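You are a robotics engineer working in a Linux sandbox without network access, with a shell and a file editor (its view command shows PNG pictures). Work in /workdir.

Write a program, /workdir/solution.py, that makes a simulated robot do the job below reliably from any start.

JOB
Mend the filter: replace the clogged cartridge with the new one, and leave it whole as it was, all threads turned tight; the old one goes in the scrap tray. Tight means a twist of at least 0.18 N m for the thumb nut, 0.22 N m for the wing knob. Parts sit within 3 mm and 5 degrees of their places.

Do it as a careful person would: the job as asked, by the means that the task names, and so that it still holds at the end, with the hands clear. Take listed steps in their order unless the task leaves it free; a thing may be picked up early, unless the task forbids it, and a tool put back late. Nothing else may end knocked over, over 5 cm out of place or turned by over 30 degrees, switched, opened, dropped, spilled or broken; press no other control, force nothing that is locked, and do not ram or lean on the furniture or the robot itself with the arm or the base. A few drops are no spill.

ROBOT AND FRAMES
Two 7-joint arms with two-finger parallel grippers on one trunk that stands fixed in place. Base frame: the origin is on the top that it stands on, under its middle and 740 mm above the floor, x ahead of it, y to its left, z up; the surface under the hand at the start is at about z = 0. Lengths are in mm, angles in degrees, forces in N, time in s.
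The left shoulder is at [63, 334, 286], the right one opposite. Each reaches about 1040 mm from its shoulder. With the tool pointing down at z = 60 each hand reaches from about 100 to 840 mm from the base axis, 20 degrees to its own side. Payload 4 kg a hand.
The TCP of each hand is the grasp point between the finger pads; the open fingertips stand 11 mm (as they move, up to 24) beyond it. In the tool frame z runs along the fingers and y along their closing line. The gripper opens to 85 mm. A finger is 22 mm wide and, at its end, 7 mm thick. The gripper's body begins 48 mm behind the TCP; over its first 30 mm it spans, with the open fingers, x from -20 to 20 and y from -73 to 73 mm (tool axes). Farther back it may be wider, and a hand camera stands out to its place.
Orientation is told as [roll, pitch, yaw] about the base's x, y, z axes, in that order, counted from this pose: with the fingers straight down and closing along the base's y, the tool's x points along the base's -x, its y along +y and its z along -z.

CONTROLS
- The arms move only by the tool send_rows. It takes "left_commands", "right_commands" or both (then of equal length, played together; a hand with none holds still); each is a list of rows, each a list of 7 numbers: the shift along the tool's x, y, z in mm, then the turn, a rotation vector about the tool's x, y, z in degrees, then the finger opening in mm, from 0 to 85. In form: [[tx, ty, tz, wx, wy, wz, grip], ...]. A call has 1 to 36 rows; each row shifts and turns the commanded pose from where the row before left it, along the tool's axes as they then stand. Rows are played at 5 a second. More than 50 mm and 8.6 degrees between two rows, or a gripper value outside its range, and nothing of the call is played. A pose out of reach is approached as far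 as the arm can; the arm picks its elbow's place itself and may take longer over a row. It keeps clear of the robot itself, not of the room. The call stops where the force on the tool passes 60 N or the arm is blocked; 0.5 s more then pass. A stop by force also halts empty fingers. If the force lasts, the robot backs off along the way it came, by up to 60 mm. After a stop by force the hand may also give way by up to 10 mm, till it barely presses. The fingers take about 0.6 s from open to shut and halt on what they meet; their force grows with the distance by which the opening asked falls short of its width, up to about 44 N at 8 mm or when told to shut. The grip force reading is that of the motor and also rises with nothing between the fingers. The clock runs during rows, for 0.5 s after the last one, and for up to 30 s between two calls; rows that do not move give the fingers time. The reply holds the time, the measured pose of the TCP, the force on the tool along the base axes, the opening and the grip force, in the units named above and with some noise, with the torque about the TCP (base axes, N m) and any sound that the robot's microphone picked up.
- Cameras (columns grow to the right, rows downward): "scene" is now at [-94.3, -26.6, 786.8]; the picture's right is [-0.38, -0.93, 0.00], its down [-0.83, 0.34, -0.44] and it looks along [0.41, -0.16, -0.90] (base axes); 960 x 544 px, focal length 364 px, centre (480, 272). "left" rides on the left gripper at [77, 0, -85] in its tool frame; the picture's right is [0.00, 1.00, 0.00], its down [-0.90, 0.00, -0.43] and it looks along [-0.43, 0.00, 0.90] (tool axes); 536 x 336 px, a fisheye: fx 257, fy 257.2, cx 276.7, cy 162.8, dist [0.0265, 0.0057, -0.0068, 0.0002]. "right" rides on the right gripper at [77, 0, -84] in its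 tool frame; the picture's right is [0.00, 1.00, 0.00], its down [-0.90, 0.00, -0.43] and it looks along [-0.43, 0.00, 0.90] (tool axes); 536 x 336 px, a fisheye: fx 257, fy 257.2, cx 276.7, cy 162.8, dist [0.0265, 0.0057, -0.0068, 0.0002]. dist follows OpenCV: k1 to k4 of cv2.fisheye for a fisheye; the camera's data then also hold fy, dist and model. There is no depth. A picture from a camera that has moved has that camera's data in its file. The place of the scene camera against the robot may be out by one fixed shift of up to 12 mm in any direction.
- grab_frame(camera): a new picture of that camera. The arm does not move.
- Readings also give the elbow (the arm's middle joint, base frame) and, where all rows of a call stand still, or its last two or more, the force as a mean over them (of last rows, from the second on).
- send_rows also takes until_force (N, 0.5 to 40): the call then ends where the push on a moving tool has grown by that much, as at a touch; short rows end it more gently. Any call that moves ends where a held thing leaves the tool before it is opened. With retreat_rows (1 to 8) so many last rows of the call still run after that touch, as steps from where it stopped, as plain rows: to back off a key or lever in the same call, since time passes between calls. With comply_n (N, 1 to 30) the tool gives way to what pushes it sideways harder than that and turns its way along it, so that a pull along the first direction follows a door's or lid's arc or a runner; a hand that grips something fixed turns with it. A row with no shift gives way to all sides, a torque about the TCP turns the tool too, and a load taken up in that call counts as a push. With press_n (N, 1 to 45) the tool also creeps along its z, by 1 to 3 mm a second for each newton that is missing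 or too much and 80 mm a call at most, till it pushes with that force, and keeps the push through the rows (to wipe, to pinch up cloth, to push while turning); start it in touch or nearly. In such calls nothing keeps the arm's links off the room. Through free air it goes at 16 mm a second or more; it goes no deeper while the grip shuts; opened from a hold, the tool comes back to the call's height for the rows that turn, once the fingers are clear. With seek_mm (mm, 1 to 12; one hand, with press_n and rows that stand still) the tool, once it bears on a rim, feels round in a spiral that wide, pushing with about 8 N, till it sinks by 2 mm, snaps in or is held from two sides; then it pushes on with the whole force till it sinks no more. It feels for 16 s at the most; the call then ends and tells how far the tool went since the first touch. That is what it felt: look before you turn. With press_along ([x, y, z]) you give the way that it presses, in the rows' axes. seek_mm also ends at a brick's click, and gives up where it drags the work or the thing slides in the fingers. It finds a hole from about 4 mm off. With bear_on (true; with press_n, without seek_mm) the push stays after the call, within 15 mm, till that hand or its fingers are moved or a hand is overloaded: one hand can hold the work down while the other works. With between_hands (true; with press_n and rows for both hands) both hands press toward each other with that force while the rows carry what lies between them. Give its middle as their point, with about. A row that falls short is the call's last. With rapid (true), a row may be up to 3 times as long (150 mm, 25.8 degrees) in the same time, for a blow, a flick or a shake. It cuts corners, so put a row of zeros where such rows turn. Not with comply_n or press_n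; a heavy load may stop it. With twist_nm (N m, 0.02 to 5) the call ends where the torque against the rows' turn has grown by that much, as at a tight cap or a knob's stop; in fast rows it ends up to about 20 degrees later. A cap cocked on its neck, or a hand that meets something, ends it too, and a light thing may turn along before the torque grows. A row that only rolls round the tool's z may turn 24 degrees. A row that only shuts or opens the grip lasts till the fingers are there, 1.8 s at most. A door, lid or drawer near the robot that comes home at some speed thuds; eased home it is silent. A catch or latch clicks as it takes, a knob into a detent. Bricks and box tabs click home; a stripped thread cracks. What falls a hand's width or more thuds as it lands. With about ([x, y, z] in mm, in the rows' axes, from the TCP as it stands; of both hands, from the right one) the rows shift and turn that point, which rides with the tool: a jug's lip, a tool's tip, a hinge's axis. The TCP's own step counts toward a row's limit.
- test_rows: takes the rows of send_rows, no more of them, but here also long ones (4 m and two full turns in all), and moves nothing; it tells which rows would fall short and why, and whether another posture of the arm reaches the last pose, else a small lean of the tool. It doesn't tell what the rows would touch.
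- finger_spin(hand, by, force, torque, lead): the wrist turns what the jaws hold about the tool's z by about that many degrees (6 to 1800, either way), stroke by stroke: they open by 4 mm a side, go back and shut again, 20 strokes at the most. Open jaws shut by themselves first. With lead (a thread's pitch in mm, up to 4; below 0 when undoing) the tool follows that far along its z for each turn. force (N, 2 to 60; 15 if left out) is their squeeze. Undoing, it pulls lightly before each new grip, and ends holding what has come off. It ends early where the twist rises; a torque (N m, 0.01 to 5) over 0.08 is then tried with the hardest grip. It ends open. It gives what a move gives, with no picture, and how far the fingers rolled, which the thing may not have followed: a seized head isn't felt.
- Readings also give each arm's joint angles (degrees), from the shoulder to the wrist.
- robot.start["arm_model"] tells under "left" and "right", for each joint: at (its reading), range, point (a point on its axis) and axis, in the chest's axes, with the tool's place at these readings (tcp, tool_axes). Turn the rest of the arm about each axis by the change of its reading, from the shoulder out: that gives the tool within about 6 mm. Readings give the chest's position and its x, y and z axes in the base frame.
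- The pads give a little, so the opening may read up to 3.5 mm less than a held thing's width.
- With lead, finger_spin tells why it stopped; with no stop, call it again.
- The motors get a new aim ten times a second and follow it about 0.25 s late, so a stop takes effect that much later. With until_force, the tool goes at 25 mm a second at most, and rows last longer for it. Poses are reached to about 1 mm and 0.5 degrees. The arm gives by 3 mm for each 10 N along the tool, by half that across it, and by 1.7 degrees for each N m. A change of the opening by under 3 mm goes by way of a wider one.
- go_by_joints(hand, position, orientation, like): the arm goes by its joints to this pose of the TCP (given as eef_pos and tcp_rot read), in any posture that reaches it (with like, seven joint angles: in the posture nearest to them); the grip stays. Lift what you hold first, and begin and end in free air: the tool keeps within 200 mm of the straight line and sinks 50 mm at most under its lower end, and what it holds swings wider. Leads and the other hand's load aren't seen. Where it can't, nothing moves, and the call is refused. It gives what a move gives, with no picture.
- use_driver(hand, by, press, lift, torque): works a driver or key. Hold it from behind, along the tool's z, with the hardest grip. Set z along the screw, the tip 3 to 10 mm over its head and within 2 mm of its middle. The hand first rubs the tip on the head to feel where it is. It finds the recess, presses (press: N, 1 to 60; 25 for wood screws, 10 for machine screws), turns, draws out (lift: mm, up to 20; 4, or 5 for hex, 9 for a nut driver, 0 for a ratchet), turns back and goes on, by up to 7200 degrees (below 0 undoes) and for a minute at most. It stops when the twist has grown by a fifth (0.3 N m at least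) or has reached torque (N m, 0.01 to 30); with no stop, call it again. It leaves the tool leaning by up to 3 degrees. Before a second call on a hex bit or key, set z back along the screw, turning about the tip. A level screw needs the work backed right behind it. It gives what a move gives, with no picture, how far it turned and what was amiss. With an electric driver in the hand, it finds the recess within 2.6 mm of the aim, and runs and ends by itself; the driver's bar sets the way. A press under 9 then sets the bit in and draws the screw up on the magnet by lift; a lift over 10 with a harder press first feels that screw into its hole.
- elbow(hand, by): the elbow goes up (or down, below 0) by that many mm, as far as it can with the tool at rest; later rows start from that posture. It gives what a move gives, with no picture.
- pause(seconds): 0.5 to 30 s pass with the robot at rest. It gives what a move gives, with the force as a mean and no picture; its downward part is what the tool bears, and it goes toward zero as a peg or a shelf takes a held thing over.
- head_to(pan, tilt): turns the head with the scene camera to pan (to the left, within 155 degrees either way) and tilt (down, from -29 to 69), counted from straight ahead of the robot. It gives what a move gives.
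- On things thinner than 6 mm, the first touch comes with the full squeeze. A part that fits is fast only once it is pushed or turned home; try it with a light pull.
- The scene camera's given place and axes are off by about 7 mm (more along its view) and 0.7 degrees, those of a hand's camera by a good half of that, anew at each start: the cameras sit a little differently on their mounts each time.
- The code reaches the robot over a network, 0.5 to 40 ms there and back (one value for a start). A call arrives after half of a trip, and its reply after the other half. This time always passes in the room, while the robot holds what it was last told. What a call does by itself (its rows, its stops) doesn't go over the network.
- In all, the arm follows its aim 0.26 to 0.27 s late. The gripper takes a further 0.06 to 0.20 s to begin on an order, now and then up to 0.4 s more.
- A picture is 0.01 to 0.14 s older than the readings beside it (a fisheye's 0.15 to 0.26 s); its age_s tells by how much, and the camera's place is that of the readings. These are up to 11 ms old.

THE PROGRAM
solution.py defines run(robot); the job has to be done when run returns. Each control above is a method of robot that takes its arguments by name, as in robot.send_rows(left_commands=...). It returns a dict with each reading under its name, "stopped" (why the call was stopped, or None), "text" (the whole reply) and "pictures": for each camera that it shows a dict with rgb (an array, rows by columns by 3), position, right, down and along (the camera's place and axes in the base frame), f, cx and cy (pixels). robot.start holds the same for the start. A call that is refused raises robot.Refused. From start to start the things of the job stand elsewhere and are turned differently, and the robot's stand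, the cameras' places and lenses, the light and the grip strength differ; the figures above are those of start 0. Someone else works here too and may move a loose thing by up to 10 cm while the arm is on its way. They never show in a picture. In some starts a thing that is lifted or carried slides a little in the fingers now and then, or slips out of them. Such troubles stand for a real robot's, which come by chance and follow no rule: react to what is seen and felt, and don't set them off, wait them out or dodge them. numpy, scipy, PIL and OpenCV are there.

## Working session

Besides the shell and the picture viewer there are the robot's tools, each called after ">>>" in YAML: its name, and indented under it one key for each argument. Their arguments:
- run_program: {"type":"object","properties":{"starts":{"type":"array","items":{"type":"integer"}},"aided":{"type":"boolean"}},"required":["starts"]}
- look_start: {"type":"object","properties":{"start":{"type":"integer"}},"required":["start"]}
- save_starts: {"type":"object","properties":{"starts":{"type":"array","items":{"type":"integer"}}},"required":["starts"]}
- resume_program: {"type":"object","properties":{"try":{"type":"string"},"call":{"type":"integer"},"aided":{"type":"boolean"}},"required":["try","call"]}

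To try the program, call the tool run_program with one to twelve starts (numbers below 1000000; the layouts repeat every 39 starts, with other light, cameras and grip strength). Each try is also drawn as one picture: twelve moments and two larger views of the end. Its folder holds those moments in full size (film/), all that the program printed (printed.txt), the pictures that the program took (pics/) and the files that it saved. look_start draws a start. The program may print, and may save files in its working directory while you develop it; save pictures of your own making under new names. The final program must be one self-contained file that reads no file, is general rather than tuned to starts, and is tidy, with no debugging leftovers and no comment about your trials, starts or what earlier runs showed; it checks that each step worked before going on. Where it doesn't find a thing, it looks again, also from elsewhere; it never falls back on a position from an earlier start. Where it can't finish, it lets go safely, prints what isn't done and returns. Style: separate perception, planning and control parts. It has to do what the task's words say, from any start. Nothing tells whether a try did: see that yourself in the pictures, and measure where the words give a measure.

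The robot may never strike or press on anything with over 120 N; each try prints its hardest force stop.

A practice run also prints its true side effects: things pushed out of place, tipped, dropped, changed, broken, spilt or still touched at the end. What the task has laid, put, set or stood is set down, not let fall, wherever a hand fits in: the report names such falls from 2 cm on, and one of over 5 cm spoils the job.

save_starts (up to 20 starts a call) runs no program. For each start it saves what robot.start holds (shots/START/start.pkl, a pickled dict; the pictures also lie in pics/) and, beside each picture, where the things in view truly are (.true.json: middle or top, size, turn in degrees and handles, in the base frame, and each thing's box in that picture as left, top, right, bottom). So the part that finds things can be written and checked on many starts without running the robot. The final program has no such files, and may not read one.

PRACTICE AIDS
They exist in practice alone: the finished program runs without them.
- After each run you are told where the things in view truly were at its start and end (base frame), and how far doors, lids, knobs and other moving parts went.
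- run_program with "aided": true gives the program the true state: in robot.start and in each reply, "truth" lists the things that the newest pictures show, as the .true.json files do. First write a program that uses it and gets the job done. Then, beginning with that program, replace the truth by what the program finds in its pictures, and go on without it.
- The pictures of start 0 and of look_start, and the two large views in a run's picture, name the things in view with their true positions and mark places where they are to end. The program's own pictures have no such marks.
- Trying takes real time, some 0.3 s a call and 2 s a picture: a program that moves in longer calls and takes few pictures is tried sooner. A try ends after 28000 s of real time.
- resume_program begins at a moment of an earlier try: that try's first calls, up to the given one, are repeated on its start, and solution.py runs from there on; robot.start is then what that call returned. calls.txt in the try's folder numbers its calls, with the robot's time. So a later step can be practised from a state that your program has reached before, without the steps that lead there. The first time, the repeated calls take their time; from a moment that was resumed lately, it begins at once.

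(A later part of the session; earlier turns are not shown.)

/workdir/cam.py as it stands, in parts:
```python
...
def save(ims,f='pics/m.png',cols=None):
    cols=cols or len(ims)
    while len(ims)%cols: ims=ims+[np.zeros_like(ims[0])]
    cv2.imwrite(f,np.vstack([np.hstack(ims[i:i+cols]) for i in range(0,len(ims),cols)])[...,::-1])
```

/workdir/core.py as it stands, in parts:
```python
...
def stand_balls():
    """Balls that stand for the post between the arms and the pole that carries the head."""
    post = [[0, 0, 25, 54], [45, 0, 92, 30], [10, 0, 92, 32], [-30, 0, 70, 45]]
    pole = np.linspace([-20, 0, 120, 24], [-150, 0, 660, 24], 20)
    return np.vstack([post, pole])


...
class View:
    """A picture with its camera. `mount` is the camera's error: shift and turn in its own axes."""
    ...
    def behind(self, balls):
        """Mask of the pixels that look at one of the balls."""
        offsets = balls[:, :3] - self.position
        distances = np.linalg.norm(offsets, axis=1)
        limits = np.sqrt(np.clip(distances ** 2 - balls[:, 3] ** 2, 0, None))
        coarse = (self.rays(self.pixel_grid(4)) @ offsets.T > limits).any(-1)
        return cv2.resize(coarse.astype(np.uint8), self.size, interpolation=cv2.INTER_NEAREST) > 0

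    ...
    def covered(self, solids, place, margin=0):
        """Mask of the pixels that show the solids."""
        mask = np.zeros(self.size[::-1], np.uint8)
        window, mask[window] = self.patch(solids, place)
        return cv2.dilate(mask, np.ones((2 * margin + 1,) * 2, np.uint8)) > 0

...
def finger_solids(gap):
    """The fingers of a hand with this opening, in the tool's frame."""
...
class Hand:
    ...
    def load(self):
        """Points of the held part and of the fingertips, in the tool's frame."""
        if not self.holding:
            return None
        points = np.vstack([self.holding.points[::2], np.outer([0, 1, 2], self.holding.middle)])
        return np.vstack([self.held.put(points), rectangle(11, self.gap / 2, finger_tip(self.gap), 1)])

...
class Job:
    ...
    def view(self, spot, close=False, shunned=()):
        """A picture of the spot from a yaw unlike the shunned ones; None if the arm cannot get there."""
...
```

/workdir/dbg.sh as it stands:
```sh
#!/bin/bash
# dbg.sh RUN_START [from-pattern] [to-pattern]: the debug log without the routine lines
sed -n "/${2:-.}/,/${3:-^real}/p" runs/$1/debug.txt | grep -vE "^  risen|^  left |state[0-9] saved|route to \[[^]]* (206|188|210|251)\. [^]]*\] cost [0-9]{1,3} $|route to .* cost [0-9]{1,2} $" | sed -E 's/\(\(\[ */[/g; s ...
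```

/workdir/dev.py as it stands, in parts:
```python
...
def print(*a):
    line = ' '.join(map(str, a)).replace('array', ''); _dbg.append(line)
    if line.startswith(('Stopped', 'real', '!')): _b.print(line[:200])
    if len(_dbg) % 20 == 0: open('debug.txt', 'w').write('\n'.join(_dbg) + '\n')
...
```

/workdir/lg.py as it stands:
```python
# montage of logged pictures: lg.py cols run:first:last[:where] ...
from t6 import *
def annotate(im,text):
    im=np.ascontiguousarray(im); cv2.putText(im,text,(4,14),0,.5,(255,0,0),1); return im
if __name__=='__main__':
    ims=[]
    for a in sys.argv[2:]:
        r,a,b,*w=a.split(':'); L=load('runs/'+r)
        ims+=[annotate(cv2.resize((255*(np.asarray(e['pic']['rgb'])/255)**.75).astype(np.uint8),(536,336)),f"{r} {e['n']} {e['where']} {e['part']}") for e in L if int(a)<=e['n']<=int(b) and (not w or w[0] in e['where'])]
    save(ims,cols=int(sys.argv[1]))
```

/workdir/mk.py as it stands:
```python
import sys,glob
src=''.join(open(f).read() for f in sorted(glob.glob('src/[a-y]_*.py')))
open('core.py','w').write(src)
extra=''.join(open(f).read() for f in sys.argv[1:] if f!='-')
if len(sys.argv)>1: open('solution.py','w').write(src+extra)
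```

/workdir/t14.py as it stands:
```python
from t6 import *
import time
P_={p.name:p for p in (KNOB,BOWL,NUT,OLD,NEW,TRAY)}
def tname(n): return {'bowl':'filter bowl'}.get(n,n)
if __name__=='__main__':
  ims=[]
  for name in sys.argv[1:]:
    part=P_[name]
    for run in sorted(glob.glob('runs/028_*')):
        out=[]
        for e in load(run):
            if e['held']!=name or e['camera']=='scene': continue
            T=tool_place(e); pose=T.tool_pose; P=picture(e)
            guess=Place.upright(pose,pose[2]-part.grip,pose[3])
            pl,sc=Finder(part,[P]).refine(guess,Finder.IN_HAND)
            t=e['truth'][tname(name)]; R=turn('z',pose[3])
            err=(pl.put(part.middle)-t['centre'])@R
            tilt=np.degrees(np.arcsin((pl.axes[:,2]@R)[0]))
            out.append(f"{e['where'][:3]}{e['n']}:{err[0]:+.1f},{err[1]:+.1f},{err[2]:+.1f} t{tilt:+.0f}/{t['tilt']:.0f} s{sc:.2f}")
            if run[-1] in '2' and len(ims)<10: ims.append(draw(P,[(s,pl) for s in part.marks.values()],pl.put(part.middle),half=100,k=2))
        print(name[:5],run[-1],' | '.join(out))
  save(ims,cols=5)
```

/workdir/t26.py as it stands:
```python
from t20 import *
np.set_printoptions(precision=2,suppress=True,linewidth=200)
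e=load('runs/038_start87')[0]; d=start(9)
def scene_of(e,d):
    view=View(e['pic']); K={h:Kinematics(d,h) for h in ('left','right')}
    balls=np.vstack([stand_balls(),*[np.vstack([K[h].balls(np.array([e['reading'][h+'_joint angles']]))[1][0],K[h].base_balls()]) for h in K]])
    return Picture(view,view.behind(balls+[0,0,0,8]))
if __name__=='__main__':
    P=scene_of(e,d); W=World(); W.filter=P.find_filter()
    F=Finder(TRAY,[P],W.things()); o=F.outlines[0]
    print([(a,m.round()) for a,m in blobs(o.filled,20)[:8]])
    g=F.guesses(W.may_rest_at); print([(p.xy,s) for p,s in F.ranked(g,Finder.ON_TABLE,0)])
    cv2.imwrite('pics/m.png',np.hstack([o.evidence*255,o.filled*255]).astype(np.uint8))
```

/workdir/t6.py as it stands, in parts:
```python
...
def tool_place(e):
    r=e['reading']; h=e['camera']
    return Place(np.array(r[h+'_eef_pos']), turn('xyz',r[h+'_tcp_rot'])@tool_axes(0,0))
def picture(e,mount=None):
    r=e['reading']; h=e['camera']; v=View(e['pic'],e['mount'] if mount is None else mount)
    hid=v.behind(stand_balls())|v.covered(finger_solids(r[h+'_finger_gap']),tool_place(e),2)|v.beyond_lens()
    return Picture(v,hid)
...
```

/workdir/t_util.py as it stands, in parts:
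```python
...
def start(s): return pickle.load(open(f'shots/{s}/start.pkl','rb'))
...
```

>>> run_program:
  starts: [103,105,107,108,109,110,111,112,114,116]
  aided: true

```text
start 103: the program ran to its end; ended at 813 s after 365 calls; force stops 0; side effects: none; picture: runs/041_start103/film.png
truly, at the start (base frame, mm): new cartridge middle [727.0, -98.0, 20.0], turned 33.0 degrees; filter bowl middle [600.0, -85.0, 72.0], turned 0.0 degrees; thumb nut middle [600.0, -85.0, 84.0], turned 0.0 degrees; wing knob middle [600.0, -85.0, 128.0], turned 0.0 degrees; clogged cartridge middle [600.0, -85.0, 55.0], turned 0.0 degrees; scrap tray top [866.0, -68.0, 4.0], turned 171.0 degrees; leaflet middle [694.0, 298.0, 133.0], turned 8.0 degrees
truly, at the end (base frame, mm): new cartridge middle [601.0, -85.0, 55.0], turned 42.0 degrees; filter bowl middle [601.0, -85.0, 72.0], turned -23.0 degrees; thumb nut middle [600.0, -85.0, 84.0], turned -24.0 degrees; wing knob middle [600.0, -85.0, 128.0], turned -150.0 degrees; clogged cartridge middle [865.0, -67.0, 24.0], turned 21.0 degrees; scrap tray top [866.0, -68.0, 4.0], turned 171.0 degrees; scrap tray middle [866.0, -68.0, 20.0], turned 171.0 degrees; leaflet middle [694.0, 298.0, 133.0], turned 8.0 degrees
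! over [21, 42, 59, 64, 60, 92, 113, 103, 134, 91]
! over [129, 125, 128, 178, 207, 206, 226, 198, 223, 222]
! over [249, 262, 257, 290, 298, 323, 337, 133, 117, 54]
real time 947 calls 365 clock 813.1 slips 1 seeks 0

start 105: the program ran to its end; ended at 795 s after 359 calls; force stops 0; side effects: none; picture: runs/041_start105/film.png
truly, at the start (base frame, mm): new cartridge middle [261.0, -125.0, 20.0], turned -166.0 degrees; filter bowl middle [215.0, 50.0, 72.0], turned -90.0 degrees; thumb nut middle [215.0, 50.0, 84.0], turned -90.0 degrees; wing knob middle [215.0, 50.0, 128.0], turned -90.0 degrees; clogged cartridge middle [215.0, 50.0, 55.0], turned -90.0 degrees; scrap tray top [270.0, -270.0, 4.0], turned -90.0 degrees; leaflet middle [639.0, 58.0, 133.0], turned -91.0 degrees; scrap tray middle [270.0, -270.0, 20.0], turned -90.0 degrees
truly, at the end (base frame, mm): new cartridge middle [215.0, 51.0, 55.0], turned -164.0 degrees; filter bowl middle [215.0, 51.0, 72.0], turned -90.0 degrees; thumb nut middle [215.0, 50.0, 84.0], turned -128.0 degrees; wing knob middle [215.0, 50.0, 128.0], turned 114.0 degrees; clogged cartridge middle [273.0, -270.0, 24.0], turned 44.0 degrees; scrap tray top [270.0, -270.0, 4.0], turned -90.0 degrees; scrap tray middle [270.0, -270.0, 20.0], turned -90.0 degrees; leaflet middle [639.0, 58.0, 133.0], turned -91.0 degrees
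! break 33
real time 925 calls 359 clock 794.8 slips 0 seeks 0

start 107: the program ran to its end; ended at 736 s after 298 calls; force stops 0; side effects: none; picture: runs/041_start107/film.png
truly, at the start (base frame, mm): new cartridge middle [705.0, -204.0, 20.0], turned -93.0 degrees; filter bowl middle [600.0, -85.0, 72.0], turned 0.0 degrees; thumb nut middle [600.0, -85.0, 84.0], turned 0.0 degrees; wing knob middle [600.0, -85.0, 128.0], turned 0.0 degrees; clogged cartridge middle [600.0, -85.0, 55.0], turned 0.0 degrees; scrap tray top [920.0, -30.0, 4.0], turned 0.0 degrees; leaflet middle [481.0, 234.0, 133.0], turned -16.0 degrees
truly, at the end (base frame, mm): new cartridge middle [600.0, -84.0, 55.0], turned -97.0 degrees; filter bowl middle [600.0, -84.0, 72.0], turned 1.0 degrees; thumb nut middle [600.0, -85.0, 84.0], turned -22.0 degrees; wing knob middle [600.0, -85.0, 128.0], turned -13.0 degrees; clogged cartridge middle [922.0, -29.0, 24.0], turned 30.0 degrees; scrap tray top [920.0, -30.0, 4.0], turned 0.0 degrees; leaflet middle [481.0, 234.0, 133.0], turned -16.0 degrees; scrap tray middle [920.0, -30.0, 20.0], turned 0.0 degrees
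! break 38
real time 854 calls 298 clock 735.8 slips 0 seeks 0

start 108: the program ran to its end; ended at 744 s after 322 calls; force stops 0; side effects: none; picture: runs/041_start108/film.png
truly, at the start (base frame, mm): new cartridge middle [376.0, 131.0, 20.0], turned 22.0 degrees; filter bowl middle [265.0, 50.0, 72.0], turned -90.0 degrees; thumb nut middle [265.0, 50.0, 84.0], turned -90.0 degrees; wing knob middle [265.0, 50.0, 128.0], turned -90.0 degrees; clogged cartridge middle [265.0, 50.0, 55.0], turned -90.0 degrees; scrap tray top [279.0, -173.0, 4.0], turned 166.0 degrees; scrap tray middle [279.0, -173.0, 20.0], turned 166.0 degrees; leaflet middle [663.0, -43.0, 133.0], turned -79.0 degrees
truly, at the end (base frame, mm): new cartridge middle [265.0, 49.0, 55.0], turned -38.0 degrees; filter bowl middle [265.0, 50.0, 72.0], turned -94.0 degrees; thumb nut middle [265.0, 50.0, 84.0], turned -128.0 degrees; wing knob middle [265.0, 50.0, 128.0], turned -120.0 degrees; clogged cartridge middle [279.0, -172.0, 24.0], turned -60.0 degrees; scrap tray top [279.0, -173.0, 4.0], turned 166.0 degrees; scrap tray middle [279.0, -173.0, 20.0], turned 166.0 degrees; leaflet middle [663.0, -43.0, 133.0], turned -79.0 degrees
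! break 25
real time 892 calls 322 clock 743.7 slips 0 seeks 1

start 109: the program ran to its end; ended at 772 s after 327 calls; force stops 0; side effects: none; picture: runs/041_start109/film.png
truly, at the start (base frame, mm): new cartridge middle [727.0, -284.0, 20.0], turned -24.0 degrees; filter bowl middle [600.0, -85.0, 72.0], turned 0.0 degrees; thumb nut middle [600.0, -85.0, 84.0], turned 0.0 degrees; wing knob middle [600.0, -85.0, 128.0], turned 0.0 degrees; clogged cartridge middle [600.0, -85.0, 55.0], turned 0.0 degrees; scrap tray top [920.0, -30.0, 4.0], turned 0.0 degrees; leaflet middle [621.0, 239.0, 133.0], turned 21.0 degrees
truly, at the end (base frame, mm): new cartridge middle [600.0, -86.0, 55.0], turned 89.0 degrees; filter bowl middle [599.0, -85.0, 72.0], turned 7.0 degrees; thumb nut middle [600.0, -85.0, 84.0], turned -41.0 degrees; wing knob middle [600.0, -85.0, 128.0], turned 12.0 degrees; clogged cartridge middle [923.0, -30.0, 24.0], turned 15.0 degrees; scrap tray top [920.0, -30.0, 4.0], turned 0.0 degrees; leaflet middle [621.0, 239.0, 133.0], turned 21.0 degrees; scrap tray middle [920.0, -30.0, 20.0], turned 0.0 degrees
! break 20
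real time 905 calls 327 clock 771.9 slips 1 seeks 0

start 110: the program ran to its end; ended at 361 s after 145 calls; force stops 0; side effects: none; picture: runs/041_start110/film.png
truly, at the start (base frame, mm): new cartridge middle [245.0, -173.0, 20.0], turned -121.0 degrees; filter bowl middle [215.0, 0.0, 72.0], turned -90.0 degrees; thumb nut middle [215.0, 0.0, 84.0], turned -90.0 degrees; wing knob middle [215.0, 0.0, 128.0], turned -90.0 degrees; clogged cartridge middle [215.0, 0.0, 55.0], turned -90.0 degrees; scrap tray top [270.0, -320.0, 4.0], turned -90.0 degrees; leaflet middle [581.0, -113.0, 133.0], turned -88.0 degrees
truly, at the end (base frame, mm): new cartridge middle [245.0, -173.0, 20.0], turned -121.0 degrees; filter bowl middle [361.0, 170.0, 44.0], turned -83.0 degrees; thumb nut middle [215.0, 0.0, 84.0], turned -90.0 degrees; wing knob middle [131.0, -148.0, 12.0], turned -126.0 degrees; clogged cartridge middle [215.0, 0.0, 55.0], turned -90.0 degrees; scrap tray top [270.0, -320.0, 4.0], turned -90.0 degrees
Stopped: the bowl is nowhere in sight. Not done: take off the bowl; take off the thumb nut; put the clogged cartridge in the scrap tray; fit the new cartridge; turn the thumb nut tight; fit the bowl; 
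real time 426 calls 145 clock 360.5 slips 1 seeks 0

start 111: the program ran to its end; ended at 786 s after 314 calls; force stops 0; side effects: none; picture: runs/041_start111/film.png
truly, at the start (base frame, mm): new cartridge middle [209.0, -96.0, 20.0], turned 76.0 degrees; filter bowl middle [215.0, 50.0, 72.0], turned -90.0 degrees; thumb nut middle [215.0, 50.0, 84.0], turned -90.0 degrees; wing knob middle [215.0, 50.0, 128.0], turned -90.0 degrees; clogged cartridge middle [215.0, 50.0, 55.0], turned -90.0 degrees; scrap tray top [270.0, -270.0, 4.0], turned -90.0 degrees; leaflet middle [532.0, 139.0, 133.0], turned -95.0 degrees; scrap tray middle [270.0, -270.0, 20.0], turned -90.0 degrees
truly, at the end (base frame, mm): new cartridge middle [215.0, 49.0, 55.0], turned 89.0 degrees; filter bowl middle [216.0, 50.0, 72.0], turned -121.0 degrees; thumb nut middle [215.0, 50.0, 84.0], turned 169.0 degrees; wing knob middle [215.0, 50.0, 128.0], turned -22.0 degrees; clogged cartridge middle [273.0, -269.0, 24.0], turned 30.0 degrees; scrap tray top [270.0, -270.0, 4.0], turned -90.0 degrees; leaflet middle [532.0, 139.0, 133.0], turned -95.0 degrees; scrap tray middle [270.0, -270.0, 20.0], turned -90.0 degrees
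! break 32
real time 922 calls 314 clock 786.4 slips 0 seeks 0

start 112: the program ran to its end; ended at 723 s after 299 calls; force stops 0; side effects: none; picture: runs/041_start112/film.png
truly, at the start (base frame, mm): new cartridge middle [387.0, 146.0, 20.0], turned 91.0 degrees; filter bowl middle [265.0, 100.0, 72.0], turned -90.0 degrees; thumb nut middle [265.0, 100.0, 84.0], turned -90.0 degrees; wing knob middle [265.0, 100.0, 128.0], turned -90.0 degrees; clogged cartridge middle [265.0, 100.0, 55.0], turned -90.0 degrees; scrap tray top [320.0, -220.0, 4.0], turned -90.0 degrees; leaflet middle [606.0, 167.0, 133.0], turned -97.0 degrees; scrap tray middle [320.0, -220.0, 20.0], turned -90.0 degrees
truly, at the end (base frame, mm): new cartridge middle [264.0, 100.0, 55.0], turned 32.0 degrees; filter bowl middle [264.0, 101.0, 72.0], turned -90.0 degrees; thumb nut middle [265.0, 100.0, 84.0], turned -121.0 degrees; wing knob middle [265.0, 100.0, 128.0], turned -115.0 degrees; clogged cartridge middle [320.0, -220.0, 24.0], turned -45.0 degrees; scrap tray top [320.0, -220.0, 4.0], turned -90.0 degrees; leaflet middle [606.0, 167.0, 133.0], turned -97.0 degrees; scrap tray middle [320.0, -220.0, 20.0], turned -90.0 degrees
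! break 42
real time 807 calls 299 clock 722.6 slips 0 seeks 0

start 114: the program ran to its end; ended at 787 s after 338 calls; force stops 0; side effects: none; picture: runs/041_start114/film.png
truly, at the start (base frame, mm): new cartridge middle [147.0, -40.0, 20.0], turned -125.0 degrees; filter bowl middle [215.0, 100.0, 72.0], turned -90.0 degrees; thumb nut middle [215.0, 100.0, 84.0], turned -90.0 degrees; wing knob middle [215.0, 100.0, 128.0], turned -90.0 degrees; clogged cartridge middle [215.0, 100.0, 55.0], turned -90.0 degrees; scrap tray top [270.0, -220.0, 4.0], turned -90.0 degrees; scrap tray middle [270.0, -220.0, 20.0], turned -90.0 degrees; leaflet middle [544.0, 22.0, 133.0], turned -100.0 degrees
truly, at the end (base frame, mm): new cartridge middle [215.0, 100.0, 55.0], turned -107.0 degrees; filter bowl middle [215.0, 99.0, 72.0], turned -46.0 degrees; thumb nut middle [215.0, 100.0, 84.0], turned 4.0 degrees; wing knob middle [215.0, 100.0, 128.0], turned 172.0 degrees; clogged cartridge middle [270.0, -220.0, 24.0], turned -150.0 degrees; scrap tray top [270.0, -220.0, 4.0], turned -90.0 degrees; leaflet middle [544.0, 22.0, 133.0], turned -100.0 degrees; scrap tray middle [270.0, -220.0, 20.0], turned -90.0 degrees
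! over [26, 38, 63, 60, 58, 89, 86, 100, 139, 142]
! over [131, 162, 146, 158, 181, 177, 184, 220, 208, 254]
! over [96, 103, 97, 87, 63, 1, 3, 3, 8, 3]
real time 942 calls 338 clock 787.0 slips 0 seeks 2

start 116: the program ran to its end; ended at 701 s after 307 calls; force stops 0; side effects: none; picture: runs/041_start116/film.png
truly, at the start (base frame, mm): new cartridge middle [119.0, -228.0, 20.0], turned -32.0 degrees; filter bowl middle [165.0, -50.0, 72.0], turned -90.0 degrees; thumb nut middle [165.0, -50.0, 84.0], turned -90.0 degrees; wing knob middle [165.0, -50.0, 128.0], turned -90.0 degrees; clogged cartridge middle [165.0, -50.0, 55.0], turned -90.0 degrees; scrap tray top [220.0, -370.0, 4.0], turned -90.0 degrees; leaflet middle [520.0, -151.0, 133.0], turned -91.0 degrees; scrap tray middle [220.0, -370.0, 20.0], turned -90.0 degrees
truly, at the end (base frame, mm): new cartridge middle [165.0, -51.0, 55.0], turned -39.0 degrees; filter bowl middle [166.0, -50.0, 72.0], turned -69.0 degrees; thumb nut middle [165.0, -50.0, 84.0], turned -145.0 degrees; wing knob middle [165.0, -50.0, 128.0], turned -77.0 degrees; clogged cartridge middle [222.0, -368.0, 24.0], turned -44.0 degrees; scrap tray top [220.0, -370.0, 4.0], turned -90.0 degrees; scrap tray middle [220.0, -370.0, 20.0], turned -90.0 degrees; leaflet middle [520.0, -151.0, 133.0], turned -91.0 degrees
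! break 29
real time 806 calls 307 clock 700.8 slips 0 seeks 1
```

```bash
cd /workdir; W=230 ./dbg.sh 041_start110 "take off the wing"; python3 lg.py 3 041_start110:62:125:inspect; python3 - <<'E'
import cv2
im=cv2.imread('pics/m.png'); print(im.shape); cv2.imwrite('pics/m.png',im[:336*3])
E
```

```text
take off the wing knob (47 s)
 [call 60 t=164.4] in hand wing knob: off [-0.1 0.2 0. ] tilt 0 tcp z 189.5 gap 19.5
 route to [ 131. -148. 27. -315. 0.] cost 84
take off the bowl (176 s)
 [call 72 t=189.2] in hand filter bowl: off [-1.1 -0.4 0.9] tilt 0 tcp z 157.8 gap 31.3
 route to [ 350. 160. 99. -240. 0.] cost 29
 [call 75 t=198.3] in hand filter bowl: off [ -2.5 -11.6 12.9] tilt 0 tcp z 111.8 gap 0.1
 the bowl slipped from the fingers
 inspect: bowl [[361., 169., 45.], 1, 0.45), [361., 169., 45.], 1, 0.45)
 glance: bowl []
 glance: bowl []
 glance: bowl []
 glance: bowl [[381., 96.], 0.42)]
 glance: bowl []
 glance: bowl [[-114., -71.], 0.48)]
 route to [-198. 77. 293. -240. 20.] cost 3037 
 inspect: bowl []
 glance: bowl [[394., 240.], 0.51), [424., 205.], 0.45)]
 inspect: bowl [[363., 170., 45.], 1, 0.23), [362., 171., 48.], 93, 0.02)
 inspect: bowl [[211., -6., 81.], 24, 0.03), [211., -6., 82.], 21, 0.03)
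Stopped: the bowl is nowhere in sight. Not done: take off the bowl; take off the thumb nut; put the clogged cartridge in the scrap tray; fit the new cartridge; turn the thumb nut tight; fit the bowl; turn the wing knob tight; test
real time 426 calls 145 clock 360.5 slips 1 seeks 0
(672, 1608, 3)
```

View /workdir/pics/m.png

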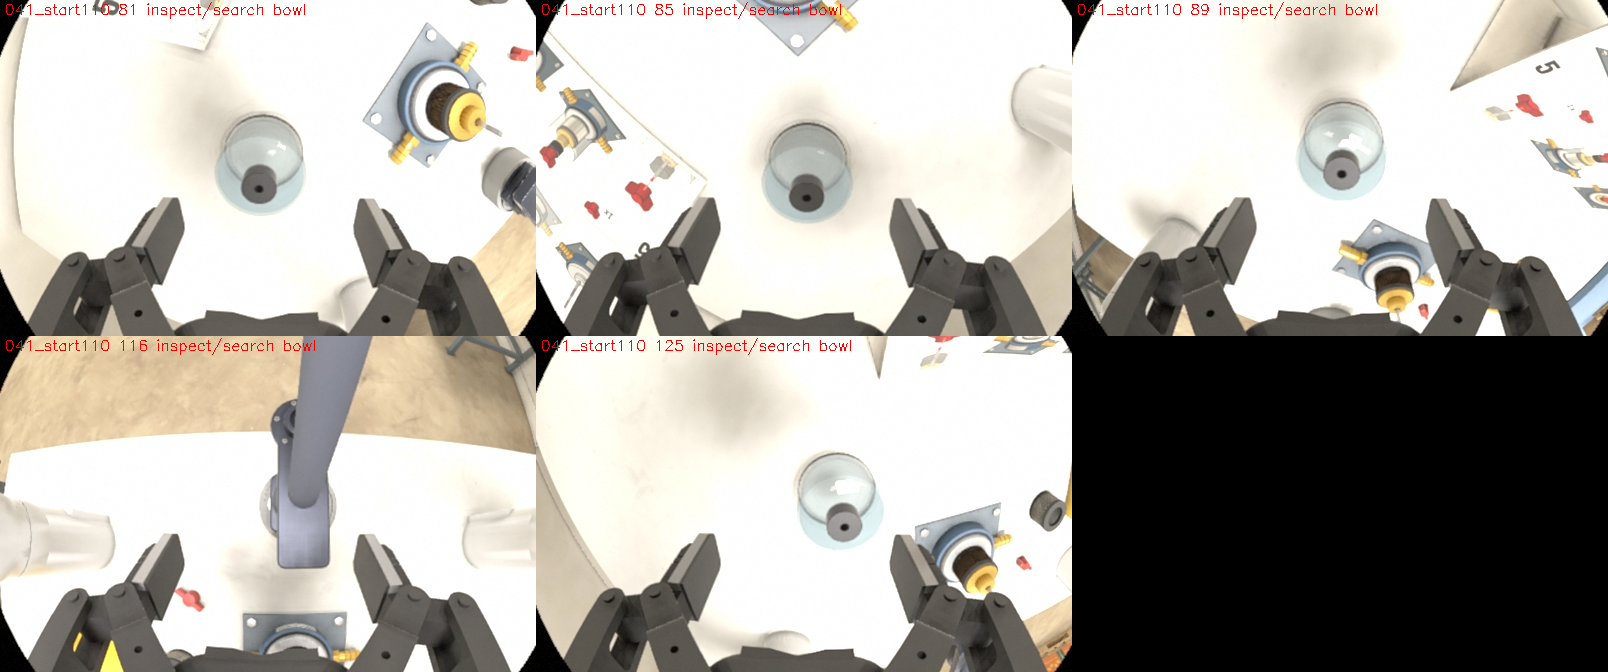

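```bash
cd /workdir; python3 mk.py; cat > t29.py <<'E'
from t20 import *
import re
np.set_printoptions(precision=2,suppress=True,linewidth=200)
rows=[]
for run in sum((sorted(glob.glob('runs/'+a+'*')) for a in ('029','030','032','035','037','038','039','041')),[]):
    try: L=[e for e in load(run) if e['camera']!='scene']
    except Exception: continue
    out=[]
    for e in L[5::4][:6]:
        v=View(e['pic'],e['mount']); r=e['reading']; h=e['camera']
        fm=ndimage.binary_erosion(v.covered(finger_solids(r[h+'_finger_gap']),tool_place(e),0),iterations=8)
        P=picture(e); white=(cv2.GaussianBlur(v.rgb,(0,0),.6)/np.maximum(P.colours.balanced,1e-6))[168,268]
        out.append([*white,*np.median(v.rgb[fm],0),(v.rgb.max(2)[~P.hidden]>=252).mean()])
    if not out: continue
    o=np.median(out,0); d=open(run+'/debug.txt').read()
    sc={n:min([float(x) for x in re.findall(r'hand: '+n+r' \[\(\(\[[^\]]*\]\), ([0-9.]+)',d) if float(x)>.3] or [0]) for n in ('new cartridge','thumb nut','bowl','wing knob')}
    rows.append((o[:3].mean(),f"{run[5:]:13s} white {o[:3].round()} finger {o[3:6].round()} ratio {o[3:6].mean()/o[:3].mean():.2f} clipped {o[6]:.2f}  {list(sc.values())}"))
rows.sort()
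for i,(_,r) in enumerate(rows):
    if i<6 or i>len(rows)-16 or i%6==0: print(r)
E
OMP_NUM_THREADS=1 python3 t29.py
```

```text
041_start105  white [178. 169. 146.] finger [34. 30. 24.] ratio 0.18 clipped 0.00  [0.96, 0.93, 0.88, 0.74]
038_start82   white [180. 173. 151.] finger [35. 32. 26.] ratio 0.18 clipped 0.00  [0.94, 0.92, 0.87, 0.74]
041_start107  white [176. 172. 157.] finger [30. 29. 26.] ratio 0.17 clipped 0.00  [0.98, 0.95, 0.95, 0.79]
038_start79   white [180. 176. 155.] finger [34. 32. 27.] ratio 0.18 clipped 0.00  [0.96, 0.95, 0.92, 0.78]
030_start9    white [182. 175. 158.] finger [30. 28. 22.] ratio 0.16 clipped 0.00  [0.89, 0.91, 0.87, 0.74]
039_start100  white [183. 175. 159.] finger [36. 34. 29.] ratio 0.19 clipped 0.00  [0.97, 0.95, 0.86, 0.81]
035_start45   white [186. 176. 157.] finger [33. 30. 26.] ratio 0.17 clipped 0.00  [0.94, 0.31, 0.92, 0.75]
038_start81   white [195. 185. 158.] finger [38. 34. 27.] ratio 0.18 clipped 0.00  [0.86, 0.94, 0.89, 0.72]
038_start86   white [199. 186. 165.] finger [32. 28. 23.] ratio 0.15 clipped 0.00  [0.99, 0.95, 0.92, 0.75]
039_start102  white [205. 198. 171.] finger [41. 38. 30.] ratio 0.19 clipped 0.00  [0.98, 0.93, 0.87, 0.76]
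035_start43   white [200. 196. 186.] finger [36. 36. 32.] ratio 0.18 clipped 0.00  [0.94, 0.9, 0.88, 0.74]
030_start15   white [211. 200. 178.] finger [44. 40. 34.] ratio 0.20 clipped 0.00  [0.94, 0.94, 0, 0]
041_start109  white [212. 205. 185.] finger [40. 38. 32.] ratio 0.18 clipped 0.00  [0.98, 0.94, 0.9, 0.83]
032_start28   white [222. 209. 183.] finger [44. 40. 33.] ratio 0.19 clipped 0.00  [0.98, 0.93, 0.86, 0.8]
041_start103  white [218. 209. 190.] finger [48. 44. 40.] ratio 0.21 clipped 0.00  [0.87, 0.93, 0.9, 0.78]
039_start87   white [216. 211. 194.] finger [38. 36. 31.] ratio 0.17 clipped 0.00  [0.98, 0.94, 0.88, 0.63]
038_start87   white [220. 214. 196.] finger [48. 45. 41.] ratio 0.21 clipped 0.00  [0, 0, 0, 0]
039_start92   white [220. 211. 199.] finger [47. 44. 40.] ratio 0.21 clipped 0.00  [0.89, 0.89, 0.92, 0.73]
038_start80   white [222. 212. 198.] finger [40. 38. 34.] ratio 0.18 clipped 0.00  [0.98, 0.93, 0.9, 0.75]
029_start25   white [227. 218. 193.] finger [51. 49. 44.] ratio 0.23 clipped 0.00  [0, 0, 0, 0]
030_start2    white [228. 217. 195.] finger [43. 40. 36.] ratio 0.19 clipped 0.01  [0.89, 0.91, 0.85, 0.68]
029_start4    white [226. 219. 197.] finger [39. 37. 32.] ratio 0.17 clipped 0.00  [0.98, 0.95, 0.89, 0.69]
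039_start99   white [236. 223. 194.] finger [48. 44. 36.] ratio 0.20 clipped 0.07  [0.99, 0.94, 0.83, 0.79]
041_start112  white [251. 219. 188.] finger [45. 38. 30.] ratio 0.17 clipped 0.18  [0.99, 0.95, 0.71, 0.76]
032_start37   white [228. 224. 209.] finger [40. 39. 35.] ratio 0.17 clipped 0.00  [0.97, 0.87, 0.86, 0.75]
032_start20   white [227. 232. 219.] finger [46. 46. 42.] ratio 0.20 clipped 0.00  [0.98, 0.93, 0.9, 0.79]
029_start0    white [234. 232. 218.] finger [46. 43. 37.] ratio 0.18 clipped 0.00  [0.99, 0.92, 0.86, 0.79]
039_start97   white [245. 235. 214.] finger [47. 43. 38.] ratio 0.18 clipped 0.07  [0.77, 0.95, 0.88, 0.82]
041_start110  white [255. 255. 255.] finger [69. 65. 59.] ratio 0.25 clipped 0.73  [0, 0, 0, 0]
```

```bash
cd /workdir; cat > t30.py <<'E'
from t26 import *
ims=[]
for run,n in (('041_start110',81),('041_start110',89),('041_start112',None)):
    L=load('runs/'+run); e=[x for x in L if (x['n']==n if n else x['part']=='bowl')][0]; P=picture(e); C=P.colours
    g=lambda x:np.dstack([np.clip(x*255,0,255)]*3).astype(np.uint8)
    ims+=[P.view.rgb.astype(np.uint8),np.dstack([C['black'],C['glass'],C['slate']]).__mul__(255).astype(np.uint8),g(C.blueness*4+.5)]
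save(ims,cols=3)
out=[]
for run in sum((sorted(glob.glob('runs/'+a+'*')) for a in ('029','030','031','032','035','037','038','039','041')),[]):
    try: e=[e for e in load(run) if e['camera']=='scene'][0]
    except Exception: continue
    v=View(e['pic']); post=v.behind(stand_balls()[1:3]*[1,1,1,.6]); P=scene_of(e,start(int(run.split('start')[1])%39))
    white=(cv2.GaussianBlur(v.rgb,(0,0),.6)/np.maximum(P.colours.balanced,1e-6))[168,268]
    out.append((round(float(white.mean())),round(float(white.max())),round(float(np.median(v.rgb[post])/white.mean()),2)))
out.sort(); print(out[::6],out[-8:])
E
OMP_NUM_THREADS=1 python3 t30.py
```

```text
[(140, 142, 0.65), (173, 177, 0.73), (178, 181, 0.39), (178, 193, 0.75), (188, 201, 0.69), (191, 200, 0.69), (198, 205, 0.68), (201, 218, 0.65), (209, 216, 0.42), (212, 225, 0.4), (220, 230, 0.43), (220, 236, 0.47), (230, 244, 0.74)] [(222, 229, 0.75), (223, 229, 0.74), (229, 237, 0.76), (230, 244, 0.73), (230, 244, 0.74), (233, 255, 0.78), (234, 255, 0.46), (234, 255, 0.47)]
```

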